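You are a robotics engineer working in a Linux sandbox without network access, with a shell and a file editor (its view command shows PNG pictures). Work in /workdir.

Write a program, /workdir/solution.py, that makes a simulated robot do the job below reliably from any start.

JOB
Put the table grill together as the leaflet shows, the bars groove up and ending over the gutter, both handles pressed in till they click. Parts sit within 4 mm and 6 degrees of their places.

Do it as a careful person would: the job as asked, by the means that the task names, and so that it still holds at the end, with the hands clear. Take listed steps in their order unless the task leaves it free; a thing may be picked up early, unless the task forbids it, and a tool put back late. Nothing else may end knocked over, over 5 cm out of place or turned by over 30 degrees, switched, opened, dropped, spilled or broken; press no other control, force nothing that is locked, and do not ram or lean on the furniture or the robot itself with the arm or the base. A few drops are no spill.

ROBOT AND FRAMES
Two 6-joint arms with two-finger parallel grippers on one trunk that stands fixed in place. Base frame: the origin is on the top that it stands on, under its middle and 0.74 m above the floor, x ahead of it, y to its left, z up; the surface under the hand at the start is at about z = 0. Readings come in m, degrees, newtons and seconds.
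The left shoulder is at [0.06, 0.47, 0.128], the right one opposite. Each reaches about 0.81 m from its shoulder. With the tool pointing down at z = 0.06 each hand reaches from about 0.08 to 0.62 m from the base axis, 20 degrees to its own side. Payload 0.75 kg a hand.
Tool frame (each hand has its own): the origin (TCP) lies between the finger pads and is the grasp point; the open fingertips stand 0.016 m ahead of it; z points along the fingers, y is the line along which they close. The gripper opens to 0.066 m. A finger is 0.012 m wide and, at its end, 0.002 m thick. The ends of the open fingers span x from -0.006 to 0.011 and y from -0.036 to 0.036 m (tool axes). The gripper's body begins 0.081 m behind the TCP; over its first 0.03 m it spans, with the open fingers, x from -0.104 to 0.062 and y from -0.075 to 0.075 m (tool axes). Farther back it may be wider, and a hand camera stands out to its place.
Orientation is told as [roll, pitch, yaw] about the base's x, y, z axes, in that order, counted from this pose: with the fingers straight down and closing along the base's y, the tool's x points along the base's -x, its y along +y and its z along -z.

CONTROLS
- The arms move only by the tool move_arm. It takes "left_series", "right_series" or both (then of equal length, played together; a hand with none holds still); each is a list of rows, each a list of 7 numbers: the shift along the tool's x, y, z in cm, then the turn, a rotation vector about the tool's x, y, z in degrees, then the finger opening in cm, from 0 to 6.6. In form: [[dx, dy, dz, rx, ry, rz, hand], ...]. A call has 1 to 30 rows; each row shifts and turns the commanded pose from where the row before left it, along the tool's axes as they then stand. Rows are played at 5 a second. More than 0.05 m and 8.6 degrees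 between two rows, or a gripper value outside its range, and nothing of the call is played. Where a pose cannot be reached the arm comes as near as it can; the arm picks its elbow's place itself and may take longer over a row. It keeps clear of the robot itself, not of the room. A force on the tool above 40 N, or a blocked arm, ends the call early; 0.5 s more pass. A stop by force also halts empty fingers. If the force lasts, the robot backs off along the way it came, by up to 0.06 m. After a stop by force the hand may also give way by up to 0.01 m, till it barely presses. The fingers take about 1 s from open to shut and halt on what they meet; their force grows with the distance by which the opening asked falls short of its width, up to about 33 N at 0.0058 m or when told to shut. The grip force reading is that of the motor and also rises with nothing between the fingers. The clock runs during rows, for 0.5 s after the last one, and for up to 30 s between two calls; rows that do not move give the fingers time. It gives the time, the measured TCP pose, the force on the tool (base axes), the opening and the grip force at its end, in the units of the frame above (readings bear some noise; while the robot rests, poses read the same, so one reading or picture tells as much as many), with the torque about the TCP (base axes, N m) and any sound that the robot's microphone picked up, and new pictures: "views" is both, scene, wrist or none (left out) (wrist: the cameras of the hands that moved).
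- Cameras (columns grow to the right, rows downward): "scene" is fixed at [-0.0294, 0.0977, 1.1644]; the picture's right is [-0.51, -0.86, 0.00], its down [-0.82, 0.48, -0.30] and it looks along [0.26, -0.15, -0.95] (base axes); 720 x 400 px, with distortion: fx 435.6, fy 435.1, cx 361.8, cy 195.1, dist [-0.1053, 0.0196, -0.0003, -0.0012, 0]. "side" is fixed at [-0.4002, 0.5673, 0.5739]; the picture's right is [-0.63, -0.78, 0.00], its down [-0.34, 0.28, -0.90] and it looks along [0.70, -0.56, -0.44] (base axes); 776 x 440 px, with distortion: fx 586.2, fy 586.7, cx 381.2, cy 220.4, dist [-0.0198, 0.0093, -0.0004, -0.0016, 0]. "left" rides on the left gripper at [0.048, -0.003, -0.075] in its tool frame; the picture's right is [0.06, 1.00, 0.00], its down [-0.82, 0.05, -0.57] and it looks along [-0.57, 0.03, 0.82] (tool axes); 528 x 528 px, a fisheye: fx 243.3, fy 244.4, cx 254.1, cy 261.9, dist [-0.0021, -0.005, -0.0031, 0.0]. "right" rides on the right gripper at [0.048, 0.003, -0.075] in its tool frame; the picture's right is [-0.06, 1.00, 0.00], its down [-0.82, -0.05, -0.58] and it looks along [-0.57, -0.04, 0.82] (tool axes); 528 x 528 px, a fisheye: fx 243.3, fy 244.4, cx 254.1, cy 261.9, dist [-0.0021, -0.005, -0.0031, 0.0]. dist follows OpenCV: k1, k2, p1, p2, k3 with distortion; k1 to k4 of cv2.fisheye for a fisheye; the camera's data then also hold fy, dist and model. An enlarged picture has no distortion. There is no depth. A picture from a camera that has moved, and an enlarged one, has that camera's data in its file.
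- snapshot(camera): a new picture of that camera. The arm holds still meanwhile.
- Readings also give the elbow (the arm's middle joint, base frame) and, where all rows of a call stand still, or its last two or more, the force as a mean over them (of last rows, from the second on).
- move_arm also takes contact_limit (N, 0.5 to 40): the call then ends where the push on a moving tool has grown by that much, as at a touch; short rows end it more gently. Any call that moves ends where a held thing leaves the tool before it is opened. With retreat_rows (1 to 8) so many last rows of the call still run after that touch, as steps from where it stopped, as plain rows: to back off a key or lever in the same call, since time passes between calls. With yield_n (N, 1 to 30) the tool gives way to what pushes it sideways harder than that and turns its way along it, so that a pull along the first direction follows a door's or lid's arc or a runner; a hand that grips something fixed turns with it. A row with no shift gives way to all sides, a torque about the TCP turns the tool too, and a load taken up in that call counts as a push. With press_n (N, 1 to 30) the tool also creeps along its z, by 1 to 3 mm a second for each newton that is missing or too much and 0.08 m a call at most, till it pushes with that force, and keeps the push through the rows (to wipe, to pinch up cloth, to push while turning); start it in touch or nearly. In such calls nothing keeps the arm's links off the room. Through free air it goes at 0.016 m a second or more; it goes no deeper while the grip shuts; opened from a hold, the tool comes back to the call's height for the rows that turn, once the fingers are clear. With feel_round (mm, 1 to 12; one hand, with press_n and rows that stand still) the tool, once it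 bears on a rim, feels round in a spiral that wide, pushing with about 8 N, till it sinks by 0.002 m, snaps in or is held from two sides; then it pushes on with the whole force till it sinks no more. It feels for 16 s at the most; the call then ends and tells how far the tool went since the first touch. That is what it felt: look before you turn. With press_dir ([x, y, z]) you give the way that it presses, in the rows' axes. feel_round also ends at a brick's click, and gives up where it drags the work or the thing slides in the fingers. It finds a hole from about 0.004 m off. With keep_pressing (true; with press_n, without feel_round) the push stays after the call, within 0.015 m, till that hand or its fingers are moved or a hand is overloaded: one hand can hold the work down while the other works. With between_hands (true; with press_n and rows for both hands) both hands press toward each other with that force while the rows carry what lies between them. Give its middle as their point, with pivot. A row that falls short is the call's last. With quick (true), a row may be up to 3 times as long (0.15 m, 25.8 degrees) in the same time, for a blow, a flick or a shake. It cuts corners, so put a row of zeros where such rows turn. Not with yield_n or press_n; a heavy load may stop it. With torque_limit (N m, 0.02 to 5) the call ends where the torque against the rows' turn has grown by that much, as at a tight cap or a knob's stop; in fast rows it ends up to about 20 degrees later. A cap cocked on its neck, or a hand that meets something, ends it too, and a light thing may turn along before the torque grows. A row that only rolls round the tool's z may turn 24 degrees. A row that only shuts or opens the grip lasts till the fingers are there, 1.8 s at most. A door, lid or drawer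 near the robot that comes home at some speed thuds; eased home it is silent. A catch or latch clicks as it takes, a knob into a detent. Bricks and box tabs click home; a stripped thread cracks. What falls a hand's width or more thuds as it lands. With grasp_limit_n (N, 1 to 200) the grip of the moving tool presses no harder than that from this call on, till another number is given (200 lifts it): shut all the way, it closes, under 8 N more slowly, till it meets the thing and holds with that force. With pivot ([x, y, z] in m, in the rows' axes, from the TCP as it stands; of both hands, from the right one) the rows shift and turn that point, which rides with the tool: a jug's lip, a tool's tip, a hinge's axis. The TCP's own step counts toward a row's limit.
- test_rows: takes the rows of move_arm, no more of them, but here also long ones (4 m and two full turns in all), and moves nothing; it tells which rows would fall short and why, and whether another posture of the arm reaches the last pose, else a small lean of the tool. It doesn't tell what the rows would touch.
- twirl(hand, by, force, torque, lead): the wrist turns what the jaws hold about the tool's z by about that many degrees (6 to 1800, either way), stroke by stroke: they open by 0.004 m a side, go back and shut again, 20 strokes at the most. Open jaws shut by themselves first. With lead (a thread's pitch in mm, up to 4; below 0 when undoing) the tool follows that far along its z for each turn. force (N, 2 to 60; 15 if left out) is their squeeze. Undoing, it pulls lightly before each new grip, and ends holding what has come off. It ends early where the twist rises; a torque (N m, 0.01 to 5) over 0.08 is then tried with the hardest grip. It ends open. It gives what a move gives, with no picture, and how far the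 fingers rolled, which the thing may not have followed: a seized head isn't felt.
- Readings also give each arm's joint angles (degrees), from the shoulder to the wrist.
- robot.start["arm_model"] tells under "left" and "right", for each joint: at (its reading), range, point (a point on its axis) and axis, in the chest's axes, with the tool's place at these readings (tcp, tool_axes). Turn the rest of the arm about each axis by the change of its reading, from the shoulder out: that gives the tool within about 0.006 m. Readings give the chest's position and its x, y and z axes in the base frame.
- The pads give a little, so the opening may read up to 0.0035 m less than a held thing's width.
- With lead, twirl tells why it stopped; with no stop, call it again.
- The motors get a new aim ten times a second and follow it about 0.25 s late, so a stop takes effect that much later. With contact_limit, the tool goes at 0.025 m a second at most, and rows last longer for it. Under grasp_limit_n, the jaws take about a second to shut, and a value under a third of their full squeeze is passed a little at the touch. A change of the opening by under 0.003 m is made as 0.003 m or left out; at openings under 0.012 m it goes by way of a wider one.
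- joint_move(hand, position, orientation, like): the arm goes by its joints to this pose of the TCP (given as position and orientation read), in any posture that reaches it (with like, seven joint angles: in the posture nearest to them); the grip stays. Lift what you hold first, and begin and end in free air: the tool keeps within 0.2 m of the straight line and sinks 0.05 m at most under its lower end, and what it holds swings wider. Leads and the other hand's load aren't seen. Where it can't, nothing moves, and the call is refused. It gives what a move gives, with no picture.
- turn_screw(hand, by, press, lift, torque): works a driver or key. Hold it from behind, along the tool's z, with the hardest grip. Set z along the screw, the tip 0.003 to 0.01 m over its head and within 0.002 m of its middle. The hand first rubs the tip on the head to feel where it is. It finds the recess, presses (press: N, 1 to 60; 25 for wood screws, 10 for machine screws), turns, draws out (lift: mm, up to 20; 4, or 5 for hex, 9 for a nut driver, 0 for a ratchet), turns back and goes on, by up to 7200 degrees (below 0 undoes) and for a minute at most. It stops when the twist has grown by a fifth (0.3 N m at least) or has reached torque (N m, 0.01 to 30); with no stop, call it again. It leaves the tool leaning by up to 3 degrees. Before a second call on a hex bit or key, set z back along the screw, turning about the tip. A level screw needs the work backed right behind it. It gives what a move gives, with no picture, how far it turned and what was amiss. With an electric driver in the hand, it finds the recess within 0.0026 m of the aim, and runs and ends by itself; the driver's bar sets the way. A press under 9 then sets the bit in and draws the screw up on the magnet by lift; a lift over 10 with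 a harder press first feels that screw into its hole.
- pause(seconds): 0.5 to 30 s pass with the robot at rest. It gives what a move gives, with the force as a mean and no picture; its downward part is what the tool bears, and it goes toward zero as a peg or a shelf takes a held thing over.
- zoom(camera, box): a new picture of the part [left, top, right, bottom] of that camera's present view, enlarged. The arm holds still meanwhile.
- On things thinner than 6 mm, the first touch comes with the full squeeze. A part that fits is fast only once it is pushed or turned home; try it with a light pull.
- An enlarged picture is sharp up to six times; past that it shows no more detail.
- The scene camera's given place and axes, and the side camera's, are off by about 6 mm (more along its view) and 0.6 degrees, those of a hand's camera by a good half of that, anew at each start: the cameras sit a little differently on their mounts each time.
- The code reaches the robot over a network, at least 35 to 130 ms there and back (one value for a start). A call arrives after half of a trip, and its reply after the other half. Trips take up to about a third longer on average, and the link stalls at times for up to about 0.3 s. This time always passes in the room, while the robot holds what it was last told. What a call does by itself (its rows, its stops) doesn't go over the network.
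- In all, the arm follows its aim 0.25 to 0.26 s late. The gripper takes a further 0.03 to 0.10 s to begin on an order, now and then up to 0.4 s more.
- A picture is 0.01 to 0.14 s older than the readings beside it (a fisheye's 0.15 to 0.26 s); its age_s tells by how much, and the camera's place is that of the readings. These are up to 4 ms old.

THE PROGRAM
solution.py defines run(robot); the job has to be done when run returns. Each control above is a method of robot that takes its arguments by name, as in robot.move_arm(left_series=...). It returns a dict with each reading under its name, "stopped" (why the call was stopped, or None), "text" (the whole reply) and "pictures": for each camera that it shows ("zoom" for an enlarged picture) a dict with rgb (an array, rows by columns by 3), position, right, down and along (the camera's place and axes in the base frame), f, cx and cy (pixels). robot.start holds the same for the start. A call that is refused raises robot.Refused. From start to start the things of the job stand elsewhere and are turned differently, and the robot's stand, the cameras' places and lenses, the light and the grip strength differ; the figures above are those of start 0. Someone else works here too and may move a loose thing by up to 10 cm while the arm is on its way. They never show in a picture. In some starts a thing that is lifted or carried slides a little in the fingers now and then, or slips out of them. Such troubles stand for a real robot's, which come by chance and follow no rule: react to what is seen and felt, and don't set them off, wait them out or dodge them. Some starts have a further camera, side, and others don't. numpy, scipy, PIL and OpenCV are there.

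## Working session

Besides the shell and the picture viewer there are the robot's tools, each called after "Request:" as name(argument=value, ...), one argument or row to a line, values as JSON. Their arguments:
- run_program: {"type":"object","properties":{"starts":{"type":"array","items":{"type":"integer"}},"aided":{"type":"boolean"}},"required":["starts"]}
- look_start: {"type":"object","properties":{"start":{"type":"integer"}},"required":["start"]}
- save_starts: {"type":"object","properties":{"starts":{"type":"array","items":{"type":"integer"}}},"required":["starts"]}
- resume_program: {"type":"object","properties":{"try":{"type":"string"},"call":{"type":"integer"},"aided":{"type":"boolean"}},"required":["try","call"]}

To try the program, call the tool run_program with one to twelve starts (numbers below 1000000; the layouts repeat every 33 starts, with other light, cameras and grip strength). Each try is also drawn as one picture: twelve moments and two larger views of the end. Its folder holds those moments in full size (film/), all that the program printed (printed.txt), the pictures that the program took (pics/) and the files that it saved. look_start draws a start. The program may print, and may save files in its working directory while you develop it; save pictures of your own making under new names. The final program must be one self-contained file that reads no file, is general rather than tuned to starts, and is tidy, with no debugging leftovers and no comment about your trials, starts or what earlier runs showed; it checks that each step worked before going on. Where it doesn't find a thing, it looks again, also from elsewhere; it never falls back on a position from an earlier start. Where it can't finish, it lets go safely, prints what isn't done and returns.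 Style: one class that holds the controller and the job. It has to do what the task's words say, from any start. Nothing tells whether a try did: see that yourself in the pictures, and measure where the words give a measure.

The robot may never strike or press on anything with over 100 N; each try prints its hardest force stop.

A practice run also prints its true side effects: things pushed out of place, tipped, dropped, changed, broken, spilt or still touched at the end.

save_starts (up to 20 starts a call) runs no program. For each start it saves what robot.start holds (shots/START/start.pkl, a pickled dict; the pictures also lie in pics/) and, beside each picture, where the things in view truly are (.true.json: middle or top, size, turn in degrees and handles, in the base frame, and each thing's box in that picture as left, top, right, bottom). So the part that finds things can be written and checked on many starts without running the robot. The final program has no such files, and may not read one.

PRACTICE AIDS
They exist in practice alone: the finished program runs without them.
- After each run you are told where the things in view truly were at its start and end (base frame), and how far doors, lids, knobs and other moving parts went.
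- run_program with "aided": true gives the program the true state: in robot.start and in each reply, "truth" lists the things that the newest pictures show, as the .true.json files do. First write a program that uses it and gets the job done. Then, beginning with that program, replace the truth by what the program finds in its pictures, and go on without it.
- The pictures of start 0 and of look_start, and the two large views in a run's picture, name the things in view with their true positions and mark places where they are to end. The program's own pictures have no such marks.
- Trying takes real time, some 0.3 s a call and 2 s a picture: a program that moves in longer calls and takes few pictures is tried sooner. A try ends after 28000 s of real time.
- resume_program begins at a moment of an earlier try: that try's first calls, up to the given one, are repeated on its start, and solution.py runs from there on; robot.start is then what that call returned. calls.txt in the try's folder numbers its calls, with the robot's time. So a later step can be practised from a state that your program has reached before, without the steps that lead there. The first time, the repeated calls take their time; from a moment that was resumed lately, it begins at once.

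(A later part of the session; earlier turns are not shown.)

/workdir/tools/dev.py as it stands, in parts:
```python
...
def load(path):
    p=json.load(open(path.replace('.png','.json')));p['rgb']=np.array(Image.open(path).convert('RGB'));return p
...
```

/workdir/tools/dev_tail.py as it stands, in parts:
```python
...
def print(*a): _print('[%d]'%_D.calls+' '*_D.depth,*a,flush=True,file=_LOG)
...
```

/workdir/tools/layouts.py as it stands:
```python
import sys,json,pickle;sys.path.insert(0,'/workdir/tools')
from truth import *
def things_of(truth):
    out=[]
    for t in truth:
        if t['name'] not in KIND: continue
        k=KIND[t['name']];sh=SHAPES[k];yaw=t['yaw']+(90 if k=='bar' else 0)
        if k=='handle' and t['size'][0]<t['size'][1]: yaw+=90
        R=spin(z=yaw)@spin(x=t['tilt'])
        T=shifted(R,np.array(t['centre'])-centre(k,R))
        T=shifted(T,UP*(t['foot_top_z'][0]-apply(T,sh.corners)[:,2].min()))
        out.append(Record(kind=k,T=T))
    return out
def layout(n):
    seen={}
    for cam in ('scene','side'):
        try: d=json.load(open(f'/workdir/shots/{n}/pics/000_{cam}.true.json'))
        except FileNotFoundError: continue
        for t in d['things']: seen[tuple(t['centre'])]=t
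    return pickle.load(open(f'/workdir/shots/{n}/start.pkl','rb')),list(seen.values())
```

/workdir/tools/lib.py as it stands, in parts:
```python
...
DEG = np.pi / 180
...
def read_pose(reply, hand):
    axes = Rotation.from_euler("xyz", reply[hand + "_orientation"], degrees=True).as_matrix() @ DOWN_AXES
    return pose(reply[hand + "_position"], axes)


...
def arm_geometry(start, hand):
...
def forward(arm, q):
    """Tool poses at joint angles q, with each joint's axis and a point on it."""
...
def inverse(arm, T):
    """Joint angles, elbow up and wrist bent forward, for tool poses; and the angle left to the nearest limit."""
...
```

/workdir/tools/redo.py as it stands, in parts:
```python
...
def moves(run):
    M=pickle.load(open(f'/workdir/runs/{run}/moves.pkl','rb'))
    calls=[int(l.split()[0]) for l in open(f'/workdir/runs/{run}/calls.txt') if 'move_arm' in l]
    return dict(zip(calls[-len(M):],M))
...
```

```bash
cd /workdir && cat tools/dev_tail.py; cat /tmp/n2.py; cat /tmp/sc1.py; cat tools/redo.py
```

```text
# ================= dev hooks (never in the final file)
import pickle, time, traceback, sys, os, base64, zlib
np.set_printoptions(precision=1, suppress=True, linewidth=220)
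_D = Record(calls=0, t0=time.time(), b=None, n=0, truth=[], sim=0, depth=0, log=[], moves=[])
_KIND={'grill firebox':'firebox','fire brick':'brick','ember pan':'pan','grease cup':'cup','grease gutter':'gutter','notched rail':'rail','grooved grill bar':'bar','wooden grill handle':'handle'}
_NAME={id(v):k for k,v in SHAPES.items()}
_NAME.update({id(FINGER):'FINGER',id(PALM):'PALM',id(LINK):'LINK'});_D.dump=[];_D.pics=[]
_mv=make_view
def make_view(p):
    v=_mv(p);v.number=len(_D.pics);q=dict(p);q['rgb']=cv2.imencode('.jpg',np.asarray(p['rgb'])[...,::-1],[1,95])[1];_D.pics.append(q);return v
_print=print
_LOG=open('dev.txt','w')
def print(*a): _print('[%d]'%_D.calls+' '*_D.depth,*a,flush=True,file=_LOG)
class _Spy:
    def __init__(s,r): s.r=r;s.start=r.start;s.Refused=r.Refused
    def __getattr__(s,name):
        f=getattr(s.r,name)
        def g(**kw):
            r=f(**kw);_D.calls+=1;_D.sim=r.get('time',_D.sim);_D.last=r if 'left_ft_force' in r else getattr(_D,'last',0)
            if name=='move_arm': _D.moves.append((kw,{k:v for k,v in r.items() if k not in('pictures','truth')},[(h.load and h.load.kind) for h in _D.b.hands]))
            if r.get('truth'): _D.truth=r['truth']
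            odd=[l for l in r['text'].split('\n') if not l.startswith(('time','left','right','chest','stops so far')) and name in('move_arm','pause')]
            if odd: print('  TEXT',odd)
            return r
        return g
def _draw(sight,shape,T):
    v=sight.view;im=np.ascontiguousarray((255*np.clip((v.image-16)/255.,0,1)**.65).astype(np.uint8))
    mid,half=seen_pieces(sight,shape,T);M=inv(sight.camera)
    for p,q in zip(project(v,apply(M,mid-.4*half)),project(v,apply(M,mid+.4*half))):
        cv2.line(im,tuple(np.round(p*16).astype(int)),tuple(np.round(q*16).astype(int)),(0,255,0),1,cv2.LINE_AA,4)
    return cv2.resize(im,(528,528)) if im.shape[:2]!=(528,528) else im
_fit=fit_pose
def fit_pose(sights,shape,T,cov,tries=48):
    r=_fit(sights,shape,T,cov,tries);who={'refit.<locals>.fitted':'refit','weigh_up.<locals>.fitted':'weigh'}.get(sys._getframe(1).f_code.co_qualname[13:],sys._getframe(1).f_code.co_name);k=_NAME.get(id(shape))
    if who in('judge',): return r
    tw=twist_between(T,r.T);s=''
    fr=sys._getframe(1).f_locals;h=fr.get('hand') if who=='anchor' else None
    _D.dump.append(dict(who=who,call=_D.calls,kind=k,T=T,cov=cov,tries=tries,out=r.T,support=r.support,count=r.count,truth=_D.truth,
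        hand=h and (h.name,h.q-h.offsets,h.load and h.load.kind,h.lag),
        sights=[(x.view.number,x.camera,x.doubt,[(_NAME[id(a)],b) for a,b in x.blockers]) for x in sights]))
    if k in _KIND.values() and _D.truth:
        c=[np.array(t['centre'])-middle_of(k,r.T) for t in _D.truth if _KIND.get(t['name'])==k]
        if c: s='truth-fit %s'%(min(c,key=norm)*1000)
    line='fit %s/%s n=%d sup %.2f/%s firm %.2f cnt %d d %s %s %s'%(who,k,len(sights),r.support,'/'.join('%.2f'%e for e in r.each),r.firmness,r.count,tw[:3]*1000,tw[3:]/DEG,s)
    if who=='anchor':
        if VERBOSE>3 or (r.count>60 and min(r.support,r.firmness)<.45 and VERBOSE): print(' ',line)
        return r
    if who in('inspect','sits') and VERBOSE<4 and r.support>.5: return r
    if who=='sits': print(' ',line);return r
    if who=='inspect': return r
    _D.log.append((line,sights,shape,r.T,r.support,r))
    return r
def _flush():
    if not _D.log: return
    n=max(len(l[1]) for l in _D.log);last=[l for l in _D.log if len(l[1])==n]
    line,sights,shape,T,_,_=max(last,key=lambda l:conviction(l[5]))
    if VERBOSE>3:
        for l in last: print(' ',l[0])
    else: print(' ',line,' others',sorted([round(float(l[4]),2) for l in last])[::-1][:6] if len(last)>1 else '')
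    cv2.imwrite('o%04d_%s.jpg'%(_D.calls,line.split()[1].replace('/','_')),np.hstack([_draw(s,shape,T) for s in sights[-3:]])[...,::-1]);_D.log=[]
def _wrap(name,show=None):
    f=getattr(GrillBuilder,name,None)
    if not f: return
    def g(self,*a,**kw):
        _flush()
        tag=' '.join(getattr(x,'name',None) or getattr(x,'kind','') for x in a if isinstance(x,Record))
        if show is None: print(name,tag);_D.depth+=1
        try: r=f(self,*a,**kw)
        except Trouble as e:
            _flush()
            if not hasattr(e,'told'): e.told=1;print('TROUBLE',e,_miss2(self,*a) if name=='settle' else '',[x.name for x in traceback.extract_tb(sys.exc_info()[2]) if x.name!='g'])
            raise
        finally:
            if show is None: _D.depth-=1
        _flush()
        if show: s=show(self,r,*a);s and print(name,tag,s)
        return r
    setattr(GrillBuilder,name,g)
def _state(b):
    d={k:v for k,v in vars(b).items() if k!='robot' and not callable(v)}
    d['furniture']=None
    for h in d['hands']: h.lens.image=None
    return pickle.dumps(d)
def _miss(s,r,h,T,*a):
    t=twist_between(T,s.tool(h));return VERBOSE>3 and '%s %s lag %s F %s'%(t[:3]*1000,t[3:]/DEG,h.lag/DEG,np.array(_D.last[h.name+'_ft_force']))
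def _miss2(s,h,T,*a):
    t=twist_between(T,s.tool(h));return '%s %s lag %s F %s q %s'%(t[:3]*1000,t[3:]/DEG,h.lag/DEG,h.force,h.q/DEG)
def _plan(s,p,thing,*a):
    G=grasps_of(thing.kind).T[p.grasp];return '%s cost %.1f at %s z %s'%(p.hand.name,p.cost,G[:3,3]*1000,np.round(G[:3,2],1))
def _saved(s,r,*a):
    open('state_%04d.pkl'%_D.calls,'wb').write(_state(s));return 'saved t=%.0f real %.0f'%(_D.sim,time.time()-_D.t0)
def _within(s,r,step,thing):
    t=min((twist_between(step.seat@S,inv(s.firebox.T)@thing.T) for S in symmetries(step.kind)),key=lambda t:norm(t[3:]));return 'off seat %s %s'%(t[:3]*1000,t[3:]/DEG)
for _n in('pick','hand_over','install','put_down','take_stock','press_home','seek','nudge','check_grill','finish'): _wrap(_n)
for _n in('inspect','weigh_up','reach_for','stands_in_holes'): _wrap(_n,lambda *a:'')
_wrap('settle',_miss);_wrap('plan_pick',_plan);_wrap('verify',_within)
_wrap('sink',lambda s,r,h,T:'%.1f'%(r*1000));_wrap('close_on',lambda s,r,h,*a:'gap %.1f'%(h.gap*1000))
_wrap('calibrate',lambda s,r:'%s t=%d'%([(h.offsets/DEG) for h in s.hands],_D.sim))
_wrap('take_stock',lambda s,r,*a:' '.join('%s:%.2f%s'%(t.kind[:3],t.score,'!'*(t.merit>10)) for t in s.things if hasattr(t,'score') and (t.score<.55 or t.merit>10) and not among(t,s.placed.values()))+' n=%d '%len(s.things)+_saved(s,r))
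_wrap('build_in',_saved)
_play=GrillBuilder.play
def _play2(s,h,path,**kw):
    fr=sys._getframe(1)
    while fr and fr.f_code.co_name not in('lower','press_home'): fr=fr.f_back
    q0,l0=h.q.copy(),h.lag.copy()
    try: return _play(s,h,path,**kw)
    finally:
        if fr and 'T' in fr.f_locals:
            T=fr.f_locals['T'];A=s.firebox.T[:3,:3].T;t=twist_between(T,s.tool(h))
            want=twist_between(T,s.tool(h,path[-1])) if len(path) else t*0
            m='%s want %s at %s %s F %s'%(''.join(k[0] for k in kw),A@want[:3]*1000,A@t[:3]*1000,A@t[3:]/DEG,A@_D.last[h.name+'_ft_force'])
            if VERBOSE>3 and len(path): m+=' ask %s got %s lag %s'%((path[-1]-q0)/DEG,(h.q-q0)/DEG,h.lag/DEG)
            if VERBOSE>2 or kw.get('press_n') or (VERBOSE>1 and sys._getframe(3).f_code.co_name=='sink'): print(' ',m)
GrillBuilder.play=_play2
_mc=make_chart
def make_chart(views,low,high):
    c=_mc(views,low,high);b=_D.b
    _D.charts.append(dict(call=_D.calls,views=[(v.number,v.T) for v in views],low=low,high=high,truth=_D.truth,placed=[(t.kind,t.T) for t in b.placed.values()],
      firebox=b.firebox and b.firebox.T,things=[(t.kind,t.T) for t in b.things]));return c
_D.charts=[]
_st=strays
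def strays(chart,kind,known):
    t=time.time();r=_st(chart,kind,known);_D.charts[-1].update(kind=kind,known=[(k.kind,k.T) for k in known])
    print('strays %.0fs'%(time.time()-t),[('%.2f'%f.score,middle_of(kind,f.T)*1000) for f in r[:4]],'truth',[(np.array(t['centre'])*1000,t['tilt']) for t in _D.truth if _KIND.get(t['name'])==kind and not any(k.kind==kind and norm(middle_of(kind,k.T)-t['centre'])<.015 for k in known)]);return r
_follow=GrillBuilder.follow;_D.rng=np.random.default_rng(int(time.time()*1000)%10**6);_D.dropped=set()
def _follow2(s,h,corners,stride,**kw):
    if DROP and h.load and stride>.02 and h.load.kind in DROP[1] and len(s.placed) not in _D.dropped and _D.rng.random()<DROP[0]:
        _D.dropped.add(len(s.placed));u=_D.rng.random()**1.5*len(corners);C=[h.q,*corners];i=int(u)
        _follow(s,h,[*corners[:i],C[i]+(C[i+1]-C[i])*(u-i+.01)],stride);print('DROP',h.load.kind,h.load.T[:3,3]*1000)
        h.opening=min(h.width+.012,.066);s.play(h,[],still=4);h.opening=0.;s.play(h,[],still=4)
    return _follow(s,h,corners,stride,**kw)
GrillBuilder.follow=_follow2
def run(robot):
    spy=_Spy(robot)
    if RESUME:
        _D.calls=RESUME[0];b=GrillBuilder.__new__(GrillBuilder);vars(b).update(pickle.loads(zlib.decompress(base64.b64decode(RESUME[1]))));b.robot=spy;b.clicked=False
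        b.furniture=[(MAST,np.eye(4))]+[(FOOT,pose(h.arm.shoulder*[1,1,0])) for h in b.hands]
    else: b=GrillBuilder(spy)
    _D.b=b
    try: SCRIPT(b)
    except Exception: _flush();print(traceback.format_exc());_print('CRASH',traceback.format_exc()[-200:])
    pickle.dump((_D.dump,_D.pics,{k:v for k,v in robot.start.items() if k!='pictures'}),open('dump.pkl','wb'))
    pickle.dump(_D.charts,open('charts.pkl','wb'))
    pickle.dump(_D.moves,open('moves.pkl','wb'))
    print('END sim %.0f real %.0f'%(_D.sim,time.time()-_D.t0))
import sys;sys.path.insert(0,'/workdir/tools')
from mock import *
def two(n):
    b=setup(n);b.w=0;out=[]
    b.things=[t for t in b.things if t.kind not in('bar','handle','rail','brick','pan','cup','gutter')]
    for st in STEPS:
        t=Record(kind=st.kind,T=b.firebox.T@st.seat);b.things.append(t);b.placed[st.name]=t
    for name in('handle 1','handle 2'):
        t0=time.time();h=b.placed[name];p=b.plan_press(h,True)
        s=' '.join('%s%d'%(x.name[0],np.degrees(np.arccos(-T[2,2]))) for x,T in p)
        b.failures=1
        try: b.back_off();b.press_home(h);b.back_off();[b.retire(x) for x in b.hands]
        except Trouble as e: s+=' FAIL %s %s'%(e,[f.name for f in traceback.extract_tb(sys.exc_info()[2])][1:])
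        out.append(s+' %.0fs'%(time.time()-t0))
    return '%d: '%n+' | '.join(out)
from multiprocessing import Pool
with Pool(2) as p:
    for o in p.imap(two,range(20)): print(o,flush=True)
def SCRIPT(b):
    b.take_stock('brick')
    base=b.pushes
    def top_only(thing,way):
        T,c=base(thing,way);tips=T[:,:3,3]+.016*T[:,:3,2]
        k=depth_inside(SHAPES[thing.kind],apply(inv(thing.T),tips))>-1e-4
        return T[k],c[k]
    flat=[t for t in b.loose('rail') if abs(t.T[2,2])<.5]
    jobs=[(t,0) for t in flat]+[(t,1) for t in flat]+[(b.loose('brick')[0],1),(b.loose('brick')[1],0),(b.loose('handle')[0],1),(b.loose('handle')[0],0),(b.loose('gutter')[0],1),(b.loose('pan')[0],1)]
    for t,top in jobs:
        try:
            b.pushes=top_only if top else base
            b.inspect(b.nearest_hand(t.T),t);T0=t.T
            b.nudge(t);T1=t.T
            b.inspect(b.nearest_hand(t.T),t)
            print('RESULT',t.kind,'top' if top else 'any','meant',(T1-T0)[:3,3]*1000,'got',(middle_of(t.kind,t.T)-middle_of(t.kind,T0))*1000,twist_between(T0,t.T)[3:]/DEG)
        except Trouble as e:
            print('RESULT',t.kind,top,e);b.back_off()
    b.finish()
"""Offline access to a run's dump: load(run) -> list of fit records with .sights rebuilt."""
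import sys,pickle;sys.path.insert(0,'/workdir/tools')
from lib import *
import lib
np.set_printoptions(precision=1,suppress=True,linewidth=200)
NAMES=dict(SHAPES,FINGER=FINGER,PALM=PALM,LINK=LINK)
class Dump:
    def __init__(s,run):
        import glob
        s.fits,s.pics,s.start=pickle.load(open(glob.glob(f'/workdir/runs/{run}*/dump.pkl')[0],'rb'));s.cache={}
    def view(s,n):
        if n not in s.cache:
            p=dict(s.pics[n]);p['rgb']=cv2.imdecode(p['rgb'],1)[...,::-1];s.cache[n]=make_view(p)
        return s.cache[n]
    def sights(s,d):
        return [Record(view=s.view(n),camera=c,doubt=u,blockers=[(NAMES[a],b) for a,b in bl]) for n,c,u,bl in d['sights']]
def draw(sight,shape,T,im=None,col=(0,255,0)):
    v=sight.view
    if im is None: im=np.ascontiguousarray((255*np.clip((v.image-16)/255.,0,1)**.65).astype(np.uint8))
    mid,half=seen_pieces(sight,shape,T);M=inv(sight.camera)
    for p,q in zip(project(v,apply(M,mid-.4*half)),project(v,apply(M,mid+.4*half))):
        cv2.line(im,tuple(np.round(p*16).astype(int)),tuple(np.round(q*16).astype(int)),col,1,cv2.LINE_AA,4)
    return im
def builder(path):
    b=GrillBuilder.__new__(GrillBuilder);vars(b).update(pickle.load(open(path,'rb')))
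    b.furniture=[(MAST,np.eye(4))]+[(FOOT,pose(h.arm.shoulder*[1,1,0])) for h in b.hands];return b
def moves(run):
    M=pickle.load(open(f'/workdir/runs/{run}/moves.pkl','rb'))
    calls=[int(l.split()[0]) for l in open(f'/workdir/runs/{run}/calls.txt') if 'move_arm' in l]
    return dict(zip(calls[-len(M):],M))
def chart_image(c,things,crop=None,scale=1,col=(0,255,0),im=None):
    low=c.low;high=low+np.array(c.shown.shape)*CELL/2-1e-6
    if im is None:
        im,_=top_view(c.views,low,high);im=np.ascontiguousarray((255*np.clip((np.exp(im)-16)/255,0,1)**.7).astype(np.uint8))
        im=cv2.resize(im,None,fx=scale,fy=scale,interpolation=cv2.INTER_CUBIC)
    for t in things:
        sh=SHAPES[t.kind];i=visible_edges(c.views[0],c.views[0].T,sh,t.T)
        a,b=[(chart_pixels(c,apply(t.T,sh.mid[i]+k*sh.half[i]))+.5)*scale-.5 for k in(-.4,.4)]
        for p,q in zip(a,b): cv2.line(im,tuple(np.rint(p*16).astype(int)),tuple(np.rint(q*16).astype(int)),col,1,cv2.LINE_AA,4)
    if crop is not None:
        (x,y),r=crop;i,j=((np.array([x,y])-low)/(CELL/2)*scale).astype(int);r=int(r/(CELL/2)*scale)
        im=np.pad(im,((r,r),(r,r),(0,0)))[i:i+2*r,j:j+2*r]
    return im
```

```bash
cd /workdir && cat tools/mock.py | head -70; cat tools/ed.py; grep -n "press_home" -A22 runs/032_start1*/dev.txt | cut -c1-170 | head -90
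```

```text
"""Kinematic mock: real planner, perfect perception."""
import sys,time,traceback;sys.path.insert(0,'/workdir/tools')
import lib
from layouts import *
np.set_printoptions(precision=3,suppress=True,linewidth=200)
def fake_fit(sights,shape,T,cov,tries=0):
    return Record(T=T,information=np.eye(6)*1e7,support=.8,each=np.full(len(sights),.8),count=100,firmness=.8)
class Mock(GrillBuilder):
    def play(s,hand,path,still=0,**kw):
        s.calls+=1;s.rows+=len(path)+still
        if len(path): hand.q=np.array(path[-1])
        hand.gap=hand.opening or s.w;hand.force=np.zeros(3)
        if hand.load: hand.load.T=s.tool(hand)@hand.hold
        if kw.get('press_n'): s.clicked=True
        return dict(text='click')
    def refit(s,thing,sights): return fake_fit(sights,0,thing.T,0)
    def close_on(s,hand,thing,width): s.w=width;super().close_on(hand,thing,width)
    def look(s,hand,subject,closely=True):
        s.pics+=1;x=s.sight(hand,hand.lens,hand.q,subject);x.anchored,x.wide,x.hand=True,hand.lens,hand;return x
    def hand_over(s,g,r): s.ev.append('%s>%.0f'%(g.name[0],r.cost));return super().hand_over(g,r)
    def put_down(s,h,step=None): s.ev.append('down');return super().put_down(h,step)
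def setup(n):
    start,tr=layout(n)
    b=Mock(Record(start=start));b.calls=b.rows=b.pics=0;b.ev=[]
    th=things_of(tr)
    for t in th:
        t.T=shifted(t.T,-UP*min(apply(t.T,SHAPES[t.kind].corners)[:,2].min(),0))
    th.append(Record(kind='leaflet',T=pose([max(.62,max(apply(t.T,SHAPES[t.kind].corners)[:,0].max() for t in th if abs(t.T[1,3])<.24)+.02),0,0])))
    for t in th: t.eye,t.merit=None,0
    b.things=th;b.firebox=next(t for t in th if t.kind=='firebox');b.firebox.T=level(b.firebox.T);lib.fit_pose=fake_fit
    for h in b.hands: h.force=np.zeros(3);b.retire(h,True)
    return b
def one(n):
    t0=time.time();b=setup(n);out=[]
    b.calibrate()
    for st in STEPS:
        b.ev=[];t1=time.time()
        try:
            b.back_off();b.build_in(st)
            if st.kind=='handle': b.back_off();b.press_home(b.placed[st.name])
        except Trouble as e:
            b.ev.append('FAIL %s @%s'%(e,[f.name for f in traceback.extract_tb(sys.exc_info()[2])][2:]))
            for h in b.hands:
                if h.load: b.things=[t for t in b.things if t is not h.load];h.load=None
                h.q=b.joints_for(h,pose([.33,.5*h.side,.3],DOWN_AXES))[0]
        if b.ev or time.time()-t1>15: out.append('%s %s%s'%(st.name[0]+st.name[-1] if st.kind in('bar','brick','handle') else st.kind,' '.join(b.ev),' %.0fs'%(time.time()-t1) if time.time()-t1>15 else ''))
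    return '%d: %.0fs calls %d rows %d | '%(n,time.time()-t0,b.calls,b.rows)+'; '.join(out)
if __name__=='__main__':
    from multiprocessing import Pool
    with Pool(2) as p:
        for o in p.imap(one,[int(a) for a in sys.argv[1:]]): print(o,flush=True)
import sys
def sub(f,*pairs):
    p='/workdir/'+f;s=open(p).read()
    for a,b in zip(pairs[::2],pairs[1::2]):
        assert s.count(a)==1,(s.count(a),a)
        s=s.replace(a,b)
    open(p,'w').write(s)
def between(f,a,b,new):
    p='/workdir/'+f;s=open(p).read();i=s.index(a);j=s.index(b,i+1) if b else len(s)
    open(p,'w').write(s[:i]+new+s[j:])
runs/032_start1/dev.txt:257:[894] press_home handle
runs/032_start1/dev.txt-258-[902]  sink left 0.5
runs/032_start1/dev.txt-259-[903]    spp want [0. 0. 0.] at [-1.6  2.   0. ] [1.3 0.9 0.5] F [ 0.2 -1.4  8.2]
runs/032_start1/dev.txt-260-[904]    spp want [0. 0. 0.] at [-3.2  2.1 -0.1] [2.2 1.4 0.6] F [ 2.4 -4.6 16.7]
runs/032_start1/dev.txt-261-[905]    spp want [0. 0. 0.] at [-3.1  2.3 -0.2] [2.9 1.8 0.6] F [ 6.  -7.3 23.1]
runs/032_start1/dev.txt-262-[906]    spp want [0. 0. 0.] at [-3.2  2.3 -0.4] [3.4 2.1 0.6] F [  6.7 -11.3  28.8]
runs/032_start1/dev.txt-263-[907]    spp want [0. 0. 0.] at [-3.2  2.4 -0.5] [3.6 2.2 0.6] F [ 10.5 -12.1  30.8]
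runs/032_start1/dev.txt-264-[908]    spp want [0. 0. 0.] at [-3.2  2.5 -0.5] [3.7 2.2 0.6] F [ 10.6 -13.5  31.7]
runs/032_start1/dev.txt-265-[911]    TEXT ['stopped in row 2 (left hand): the force on the tool passed its limit at 42 N (the readings are from after the stop); the comma
runs/032_start1/dev.txt-266-[912]    spp want [0. 0. 0.] at [-2.8  5.5  0.6] [5.3 2.9 0.3] F [-1.8  1.1  3.3]
runs/032_start1/dev.txt:267:[913]  TROUBLE the handle does not click  ['press_home']
runs/032_start1/dev.txt-268-[913] handle 1: the handle does not click
runs/032_start1/dev.txt:269:[914] press_home handle
runs/032_start1/dev.txt-270-[919]  sink left 0.3
runs/032_start1/dev.txt-271-[920]    spp want [0. 0. 0.] at [-1.2  2.5 -0. ] [ 1.5  1.3 -0.1] F [-0.9 -0.9 10.8]
runs/032_start1/dev.txt-272-[921]    spp want [0. 0. 0.] at [-2.4  2.9 -0.2] [ 2.6  2.  -0.1] F [ 1.5 -3.2 15.6]
runs/032_start1/dev.txt-273-[922]    spp want [0. 0. 0.] at [-2.9  2.8 -0.5] [ 3.4  2.4 -0.2] F [ 3.9 -7.6 22.4]
runs/032_start1/dev.txt-274-[923]    spp want [0. 0. 0.] at [-2.9  2.9 -0.6] [ 3.8  2.7 -0.1] F [  7.1 -10.9  28.7]
runs/032_start1/dev.txt-275-[924]    spp want [0. 0. 0.] at [-2.9  3.  -0.7] [ 4.1  2.8 -0.1] F [  8.2 -12.3  30.7]
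runs/032_start1/dev.txt-276-[925]    spp want [0. 0. 0.] at [-3.   2.9 -1. ] [ 4.2  2.8 -0.1] F [  8.5 -12.6  31.2]
runs/032_start1/dev.txt-277-[927]    TEXT ['stopped in row 2 (left hand): the force on the tool passed its limit at 43 N (the readings are from after the stop); the comma
runs/032_start1/dev.txt-278-[928]    spp want [0. 0. 0.] at [-3.   5.2  0.7] [ 4.8  3.2 -0.2] F [-0.3 -0.   2.2]
runs/032_start1/dev.txt:279:[929]  TROUBLE the handle does not click  ['press_home']
runs/032_start1/dev.txt-280-[929] handle 1: the handle does not click
runs/032_start1/dev.txt:281:[930] press_home handle
runs/032_start1/dev.txt-282-[935]  sink left 0.3
runs/032_start1/dev.txt-283-[936]    spp want [0. 0. 0.] at [-1.8  2.  -0.3] [1.2 0.8 0.1] F [-2.7  1.5 11. ]
runs/032_start1/dev.txt-284-[937]    spp want [0. 0. 0.] at [-3.   1.9 -0.4] [2.  1.5 0.2] F [ 0.2 -1.  17.2]
runs/032_start1/dev.txt-285-[938]    spp want [0. 0. 0.] at [-3.5  1.8 -0.7] [2.9 2.  0.2] F [ 3.9 -5.9 22.8]
runs/032_start1/dev.txt-286-[939]    spp want [0. 0. 0.] at [-3.5  1.9 -0.8] [3.4 2.2 0.1] F [ 6.3 -8.  29. ]
runs/032_start1/dev.txt-287-[940]    spp want [0. 0. 0.] at [-3.5  2.2 -0.8] [3.6 2.3 0.1] F [  7.5 -11.   30.9]
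runs/032_start1/dev.txt-288-[941]    spp want [0. 0. 0.] at [-3.5  2.3 -0.8] [3.7 2.3 0.2] F [  8.9 -10.1  30.8]
runs/032_start1/dev.txt-289-[944]    TEXT ['stopped in row 2 (left hand): the force on the tool passed its limit at 43 N (the readings are from after the stop); the comma
runs/032_start1/dev.txt-290-[945]    spp want [0. 0. 0.] at [-3.6  4.3  0.9] [ 4.9  3.1 -0.3] F [-0.8  0.1  0.7]
runs/032_start1/dev.txt:291:[946]  TROUBLE the handle does not click  ['press_home']
runs/032_start1/dev.txt-292-[946] handle 1: the handle does not click
runs/032_start1/dev.txt-293-[947] take_stock 
runs/032_start1/dev.txt-294-[947]  check_grill 
runs/032_start1/dev.txt-295-[968] take_stock  rai:0.70! n=19 saved t=1863 real 2319
runs/032_start1/dev.txt:296:[968] press_home handle
runs/032_start1/dev.txt-297-[976]  sink left 0.4
runs/032_start1/dev.txt-298-[977]    spp want [0. 0. 0.] at [-1.9  1.6  0.3] [1.2 1.  0.2] F [-0.8 -2.9  8.5]
runs/032_start1/dev.txt-299-[978]    spp want [0. 0. 0.] at [-3.1  2.2 -0.5] [2.3 1.8 0.3] F [ 1.  -4.2 15.3]
runs/032_start1/dev.txt-300-[979]    spp want [0. 0. 0.] at [-3.7  2.1 -0.4] [3.2 2.3 0.3] F [ 3.7 -8.  21.3]
runs/032_start1/dev.txt-301-[980]    spp want [0. 0. 0.] at [-3.7  2.2 -0.5] [3.6 2.5 0.3] F [  5.8 -11.2  27.4]
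runs/032_start1/dev.txt-302-[981]    spp want [0. 0. 0.] at [-3.8  2.3 -0.6] [3.9 2.6 0.2] F [  9.7 -13.4  31.2]
runs/032_start1/dev.txt-303-[982]    spp want [0. 0. 0.] at [-3.8  2.4 -0.6] [4.  2.6 0.3] F [  8.7 -12.4  29.6]
runs/032_start1/dev.txt-304-[984]    TEXT ['stopped in row 3 (left hand): the force on the tool passed its limit at 42 N (the readings are from after the stop); the comma
runs/032_start1/dev.txt-305-[985]    spp want [0. 0. 0.] at [-3.8  4.2  0.6] [ 5.2  3.3 -0.1] F [-0.3  0.3  1.7]
runs/032_start1/dev.txt:306:[986]  TROUBLE the handle does not click  ['press_home']
runs/032_start1/dev.txt-307-[986] handle 1: the handle does not click
runs/032_start1/dev.txt:308:[987] press_home handle
runs/032_start1/dev.txt-309-[994]  sink left -0.1
runs/032_start1/dev.txt-310-[995]    spp want [0. 0. 0.] at [-2.8  2.1 -0.1] [ 1.6  0.8 -0. ] F [-0.6  1.  11.1]
runs/032_start1/dev.txt-311-[996]    spp want [0. 0. 0.] at [-4.2  1.9 -0.2] [2.5 1.5 0.2] F [-0.4 -1.4 15.8]
runs/032_start1/dev.txt-312-[997]    spp want [0. 0. 0.] at [-4.6  1.9 -0.6] [3.2 1.9 0.3] F [ 5.2 -7.  22. ]
runs/032_start1/dev.txt-313-[998]    spp want [0. 0. 0.] at [-4.6  2.1 -0.7] [3.6 2.1 0.2] F [ 6.4 -8.5 27.1]
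runs/032_start1/dev.txt-314-[999]    spp want [0. 0. 0.] at [-4.5  2.2 -0.7] [4.1 2.3 0.2] F [ 8.2 -9.9 31.2]
runs/032_start1/dev.txt-315-[1000]    spp want [0. 0. 0.] at [-4.6  2.3 -0.7] [4.2 2.3 0.3] F [  7.2 -10.5  31.9]
runs/032_start1/dev.txt-316-[1003]    TEXT ['stopped in row 2 (left hand): the force on the tool passed its limit at 43 N (the readings are from after the stop); the comm
runs/032_start1/dev.txt-317-[1004]    spp want [0. 0. 0.] at [-4.6  4.2  0.8] [ 5.2  3.1 -0. ] F [-1.8  0.5  1.7]
runs/032_start1/dev.txt:318:[1005]  TROUBLE the handle does not click  ['press_home']
runs/032_start1/dev.txt-319-[1005] handle 1: the handle does not click
runs/032_start1/dev.txt:320:[1006] press_home handle
runs/032_start1/dev.txt-321-[1010]  sink left 0.4
runs/032_start1/dev.txt-322-[1011]    spp want [0. 0. 0.] at [-1.2  2.7 -0. ] [1.1 0.8 0.1] F [-1.3  0.4 10. ]
runs/032_start1/dev.txt-323-[1012]    spp want [0. 0. 0.] at [-2.3  2.5 -0.3] [2.  1.6 0.4] F [ 0.2 -2.1 15.7]
runs/032_start1/dev.txt-324-[1013]    spp want [0. 0. 0.] at [-3.3  2.4 -0.4] [2.8 2.1 0.4] F [ 4.  -7.4 24. ]
runs/032_start1/dev.txt-325-[1014]    spp want [0. 0. 0.] at [-3.3  2.6 -0.5] [3.4 2.4 0.4] F [  6.5 -10.4  28.9]
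runs/032_start1/dev.txt-326-[1015]    spp want [0. 0. 0.] at [-3.3  2.6 -0.6] [3.6 2.4 0.3] F [  7.8 -13.   31. ]
runs/032_start1/dev.txt-327-[1016]    spp want [0. 0. 0.] at [-3.3  2.7 -0.7] [3.7 2.4 0.3] F [  8.6 -11.1  31. ]
runs/032_start1/dev.txt-328-[1019]    TEXT ['stopped in row 2 (left hand): the force on the tool passed its limit at 42 N (the readings are from after the stop); the comm
runs/032_start1/dev.txt-329-[1020]    spp want [0. 0. 0.] at [-2.9  4.8  0.9] [ 5.   3.6 -0.1] F [-0.   0.9  1.6]
runs/032_start1/dev.txt:330:[1021]  TROUBLE the handle does not click  ['press_home']
runs/032_start1/dev.txt-331-[1021] handle 1: the handle does not click
runs/032_start1/dev.txt-332-[1022] take_stock 
runs/032_start1/dev.txt-333-[1022]  check_grill 
runs/032_start1/dev.txt-334-[1043] take_stock  rai:0.70! n=19 saved t=2003 real 2540
runs/032_start1/dev.txt:335:[1043] press_home handle
runs/032_start1/dev.txt-336-[1050]  sink left 0.5
runs/032_start1/dev.txt-337-[1051]    spp want [0. 0. 0.] at [-2.5  1.3  0. ] [1.4 1.1 0.2] F [-1.  -0.3  9.4]
runs/032_start1/dev.txt-338-[1052]    spp want [0. 0. 0.] at [-4.1  1.7 -0. ] [2.3 1.9 0.3] F [ 1.5 -4.7 16.5]
runs/032_start1/dev.txt-339-[1053]    spp want [0. 0. 0.] at [-5.2  1.3 -0.3] [3.2 2.4 0.3] F [ 3.9 -6.  22.8]
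runs/032_start1/dev.txt-340-[1054]    spp want [0. 0. 0.] at [-5.2  1.4 -0.3] [3.6 2.6 0.2] F [  7.8 -11.1  28. ]
runs/032_start1/dev.txt-341-[1055]    spp want [0. 0. 0.] at [-5.2  1.6 -0.4] [4.  2.8 0.3] F [  8.3 -11.7  31.3]
runs/032_start1/dev.txt-342-[1056]    spp want [0. 0. 0.] at [-5.3  1.6 -0.5] [4.1 2.8 0.3] F [  7.9 -12.3  33. ]
runs/032_start1/dev.txt-343-[1059]    TEXT ['stopped in row 2 (left hand): the force on the tool passed its limit at 44 N (the readings are from after the stop); the comm
runs/032_start1/dev.txt-344-[1060]    spp want [0. 0. 0.] at [-4.8  3.5  0.8] [ 5.2  3.5 -0. ] F [-0.8  0.9  1.3]
runs/032_start1/dev.txt:345:[1061]  TROUBLE the handle does not click  ['press_home']
runs/032_start1/dev.txt-346-[1061] handle 1: the handle does not click
```

```bash
cd /workdir && cat > /tmp/k1.py <<'E'
import sys;sys.path.insert(0,'/workdir/tools')
from redo import *
import glob
from scipy.optimize import least_squares
rows=[]
for run in sorted(glob.glob('/workdir/runs/03[02]_start*')):
    try: M=pickle.load(open(run+'/moves.pkl','rb'))
    except Exception: continue
    start=pickle.load(open(run+'/dump.pkl','rb'))[2]
    arms={n:arm_geometry(start,n) for n in('left','right')}
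    for (k0,r0,_),(k1,r1,_) in zip(M,M[1:]):
        if k1.get('press_n',0)>10 and k0.get('press_n',0)>=10 and 'heard' not in r1['text'] and not r1['stopped']:
            n='left' if 'left_series' in k1 else 'right'
            q0,q1=[inverse(arms[n],read_pose(r,n))[0] for r in(r0,r1)]
            dF=np.r_[np.subtract(r1[n+'_ft_force'],r0[n+'_ft_force']),np.subtract(r1[n+'_moment'],r0[n+'_moment'])]
            T,ax,pt=forward(arms[n],q1);J=np.vstack([np.cross(ax,T[:3,3]-pt).T,ax.T])
            rows.append((J,q1-q0,dF,run[-8:],n,T[:3,3]))
    for k,r,_ in M:
        if r['stopped'] and 'limit at' in r['text'] and len(rows)<8: print(r['text'][:500],k);break
print(len(rows))
for k,r,_ in M[-200:]:
    if k.get('press_n',0)>10: print([l for l in r['text'].split('\n') if not l.startswith(('left_','right_','chest'))]);break
def res(p):
    K=np.exp(np.r_[p[0],np.log(265),p[1:]]);out=[]
    for J,dq,dF,*_ in rows:
        cmd=np.linalg.solve(J,[0,0,-1,0,0,0]);tau=-J.T@dF
        d=np.linalg.lstsq((K*cmd)[:,None],tau+K*dq,rcond=None)[0][0]
        out.append(np.linalg.solve(J.T,K*(cmd*d-dq)-tau)*[1,1,1,5,5,5])
    return np.ravel(out)
p0=np.log([43,227,10.4,37,10.4]);print(np.std(res(p0)))
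s=least_squares(res,p0,loss='soft_l1');print(np.exp(s.x),np.std(s.fun))
for K in(np.array([43,265,227,10.4,37,10.4]),):
  for J,dq,dF,run,n,p in rows[::9]:
    C=J[:3]@np.diag(1/K)@J[:3].T;d=C@dF[:3]-J[:3]@dq;w=C[:,2]
    print(run,n,p*1000,'dF',dF[:3],'implied cmd',d*1000,'Cz',w*1000*30)
E
OMP_NUM_THREADS=1 python3 /tmp/k1.py
```

```text
76
2.567650818771233
[     86.6 4664269.3      31.2       0.        0. ] 2.320118129042126
_start15 left [339.1  91.6 157.4] dF [-1.8 -0.2  4.8] implied cmd [-12.2  -7.5   6.5] Cz [ 2.2 -8.9 37.4]
2_start1 left [444.5  18.  158.6] dF [-2.3  2.3  4.8] implied cmd [-6.3 -3.5  9. ] Cz [ -4.8 -28.6  67.6]
2_start1 left [445.6  18.8 158.1] dF [-1.4 -0.9 -0.1] implied cmd [-14.2 -11.8   0.8] Cz [ -4.2 -29.4  68.7]
2_start1 left [446.9  18.3 158.2] dF [-1.7  1.4  4.1] implied cmd [-5.3 -5.   8.3] Cz [ -4.6 -29.8  69.3]
2_start1 left [448.3  18.9 158.6] dF [-3.8  5.2  5.2] implied cmd [-0.5  4.3  7.4] Cz [ -4.2 -29.2  68.9]
2_start1 left [446.6  18.8 158.4] dF [-3.9  3.2  8.4] implied cmd [-13.  -10.6  16.6] Cz [ -5.1 -29.1  68.1]
2_start1 left [445.5  17.  158.7] dF [-2.6  5.6  6.7] implied cmd [ 7.7 11.7 10. ] Cz [ -5.1 -29.   68.2]
2_start1 left [446.4  18.4 158.2] dF [-1.4  0.2 -1.5] implied cmd [-8.6 -4.5 -3.4] Cz [ -4.7 -29.1  68.3]
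2_start1 left [171.2  18.9 158.2] dF [-2.2  2.9  5.2] implied cmd [-12.7  -0.6   5.1] Cz [  4.5 -11.4  38.4]
```

```bash
cd /workdir && cat > /tmp/k2.py <<'E'
import sys;sys.path.insert(0,'/workdir/tools')
from redo import *
import glob
from scipy.optimize import least_squares
np.set_printoptions(precision=2)
rows=[]
for run in sorted(glob.glob('/workdir/runs/03[02]_start*')):
    try: M=pickle.load(open(run+'/moves.pkl','rb'))
    except Exception: continue
    start=pickle.load(open(run+'/dump.pkl','rb'))[2]
    arms={n:arm_geometry(start,n) for n in('left','right')}
    ser=[]
    for k,r,_ in M:
        if k.get('press_n',0)>=10 and 'heard' not in r['text'] and not r['stopped']: ser.append((k,r));continue
        if len(ser)>=2:
            (k1,r1),(k0,r0)=ser[-1],ser[0]
            n='left' if 'left_series' in k1 else 'right'
            q0,q1=[inverse(arms[n],read_pose(x,n))[0] for x in(r0,r1)]
            dF=np.r_[np.subtract(r1[n+'_ft_force'],r0[n+'_ft_force']),np.subtract(r1[n+'_moment'],r0[n+'_moment'])]
            T,ax,pt=forward(arms[n],q1);J=np.vstack([np.cross(ax,T[:3,3]-pt).T,ax.T])
            rows.append((J,q1-q0,dF,run[-8:],n,T));txt=r1['text']
        ser=[]
print(txt)
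K=np.array([43,265,227,10.4,37,10.4])
for J,dq,dF,run,n,T in rows:
    tau=-J.T@dF;cmd=np.linalg.solve(J,[0,0,-.01,0,0,0])
    print(run,n[0],'dF',dF[:3],'tau',tau,'dq',dq/DEG,'cmd/cm',cmd/DEG)
E
OMP_NUM_THREADS=1 python3 /tmp/k2.py
```

```text
time: 1520.3
left_position: [0.2463, 0.1601, 0.156]
left_orientation: [5.7, -1.4, -89.9]
left_ft_force: [-0.8, 0.2, 14.9]
left_mean force: [-1.94, 1.05, 16.26]
left_moment: [0.05, 0.09, -0.01]
left_finger_gap: 0.0
left_grip_force: 26.4
left_joint angles: [61.4, -0.5, 0.0, 104.8, -4.6, 72.0, -27.2]
left_elbow: [0.0871, 0.42, 0.4291]
right_position: [0.3264, -0.5015, 0.2975]
right_orientation: [0.9, 0.5, -0.2]
right_ft_force: [0.7, 0.5, 0.7]
right_mean force: [1.04, -0.08, 0.59]
right_moment: [-0.02, -0.01, 0.01]
right_finger_gap: 0.066
right_grip_force: 0.0
right_joint angles: [-7.4, -15.4, 0.0, 93.1, 0.8, 103.1, -7.1]
right_elbow: [0.038, -0.4671, 0.4333]
left joints allow a turn about the tool's z of: [140.0, -200.0]
chest position: [-0.0002, 0.0001, 0.128]
chest axes: [[1.0, 0.0, 0.0001], [0.0, 1.0, 0.0001], [-0.0001, -0.0001, 1.0]]
_start15 l dF [-1.8 -0.2  4.8] tau [ 0.81  2.27  1.23  0.37 -0.18 -0.07] dq [-0.03 -0.64  1.13 -0.01 -1.8  -0.09] cmd/cm [ 0.    0.2   1.61 -0.01 -1.81  0.06]
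0_start5 l dF [-1.4  1.9  6. ] tau [ 0.    3.27  1.52 -0.14 -0.27  0.02] dq [-0.01 -1.03  1.99 -0.08 -2.41 -0.29] cmd/cm [-0.    0.07  1.8   0.05 -1.85 -0.27]
0_start5 r dF [-0.4 -2.   5.8] tau [ 0.48  2.15  1.23  0.25 -0.36  0.01] dq [ 0.08 -0.38  0.52 -0.04 -0.77  0.1 ] cmd/cm [ 0.    0.42  1.42 -0.   -1.85  0.02]
0_start7 l dF [-0.2  3.4  5.5] tau [-0.2   1.82  0.6  -0.02 -0.73  0.08] dq [ 0.01 -0.12  0.13  0.12 -0.28 -0.02] cmd/cm [-0.    0.49  1.43  0.02 -1.92 -0.07]
2_start1 l dF [-10.1  12.3  23.5] tau [-0.07 13.99  5.46  0.91 -1.67  0.02] dq [ 0.4  -1.95  4.15 -1.38 -4.56  1.6 ] cmd/cm [ 0.    0.04  1.85 -0.2  -1.82  0.53]
2_start1 l dF [-9.1 11.9 20.4] tau [-0.4  12.31  4.68  0.68 -1.46  0.01] dq [ 0.43 -2.15  4.65 -1.5  -5.14  1.99] cmd/cm [ 0.    0.06  1.81 -0.21 -1.8   0.54]
2_start1 l dF [-11.4  11.9  19.8] tau [ 0.64 11.97  4.12  0.97 -1.92  0.02] dq [ 0.35 -2.16  4.53 -1.21 -4.93  1.67] cmd/cm [ 0.    0.04  1.85 -0.2  -1.82  0.53]
2_start1 l dF [-9.3  9.7 21.1] tau [ 0.59 12.64  5.16  1.05 -1.27 -0.02] dq [ 0.39 -2.25  4.83 -1.44 -5.39  1.88] cmd/cm [-0.    0.04  1.84 -0.21 -1.81  0.54]
2_start1 l dF [-7.5 11.7 20.8] tau [-1.06 12.5   5.05  0.49 -1.23 -0.01] dq [ 0.37 -2.26  4.76 -1.28 -5.15  1.59] cmd/cm [-0.    0.04  1.85 -0.21 -1.81  0.55]
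2_start1 l dF [-9.6 11.7 21. ] tau [-0.08 12.67  4.86  0.8  -1.53 -0.  ] dq [ 0.39 -2.29  4.81 -1.21 -5.23  1.68] cmd/cm [ 0.    0.03  1.86 -0.2  -1.82  0.53]
2_start1 l dF [-8.6 12.2 23.6] tau [-0.75 14.2   5.89  0.77 -1.25  0.  ] dq [ 0.45 -2.17  4.63 -1.33 -5.25  1.92] cmd/cm [-0.    0.04  1.85 -0.21 -1.82  0.54]
2_start1 l dF [-10.6  14.   21.2] tau [-0.47 12.86  4.52  0.68 -1.88 -0.04] dq [ 0.45 -2.39  5.05 -1.51 -5.59  1.97] cmd/cm [ 0.    0.06  1.81 -0.22 -1.8   0.55]
2_start1 l dF [-8.6 12.4 21.8] tau [-0.78 13.11  5.16  0.67 -1.47 -0.02] dq [ 0.4  -2.36  4.96 -1.3  -5.39  1.96] cmd/cm [ 0.    0.02  1.87 -0.2  -1.83  0.54]
2_start1 l dF [-9.5 11.8 20.6] tau [-0.2  12.38  4.66  0.74 -1.61  0.02] dq [ 0.38 -2.23  4.61 -1.28 -4.9   1.81] cmd/cm [ 0.    0.03  1.86 -0.2  -1.82  0.54]
2_start1 l dF [-10.4  14.7  23.6] tau [-0.82 14.23  5.28  0.69 -1.83 -0.02] dq [ 0.28 -2.31  4.91 -1.24 -5.65  1.8 ] cmd/cm [-0.    0.06  1.81 -0.22 -1.8   0.55]
2_start1 l dF [-9.  10.7 20.2] tau [-0.02 12.18  4.77  0.85 -1.41  0.04] dq [ 0.31 -2.38  5.03 -1.24 -5.48  1.82] cmd/cm [-0.    0.    1.91 -0.19 -1.85  0.52]
2_start1 l dF [-2.9 10.2 19.4] tau [ 0.19  9.12  3.44  0.02 -1.9  -0.01] dq [ 0.13 -1.38  2.14  0.02 -2.75 -0.03] cmd/cm [ 0.    0.27  1.53  0.01 -1.8  -0.02]
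2_start1 l dF [-2.5  9.9 21.9] tau [ 0.02 10.17  4.24 -0.1  -1.85 -0.  ] dq [ 0.12 -1.18  1.88  0.18 -2.53  0.13] cmd/cm [-0.    0.27  1.52  0.01 -1.79 -0.03]
2_start4 l dF [-1.9 -0.2  7. ] tau [ 0.66  2.88  1.71  0.42 -0.3  -0.02] dq [-0.03 -0.52  0.79 -0.09 -1.13 -0.07] cmd/cm [-0.    0.34  1.47 -0.03 -1.8   0.13]
2_start8 l dF [-0.8  0.8  3. ] tau [ 0.12  1.09  0.59  0.06 -0.2  -0.02] dq [ 0.01 -0.09  0.17 -0.05 -0.61 -0.03] cmd/cm [-0.    0.46  1.42  0.05 -1.87 -0.16]
```

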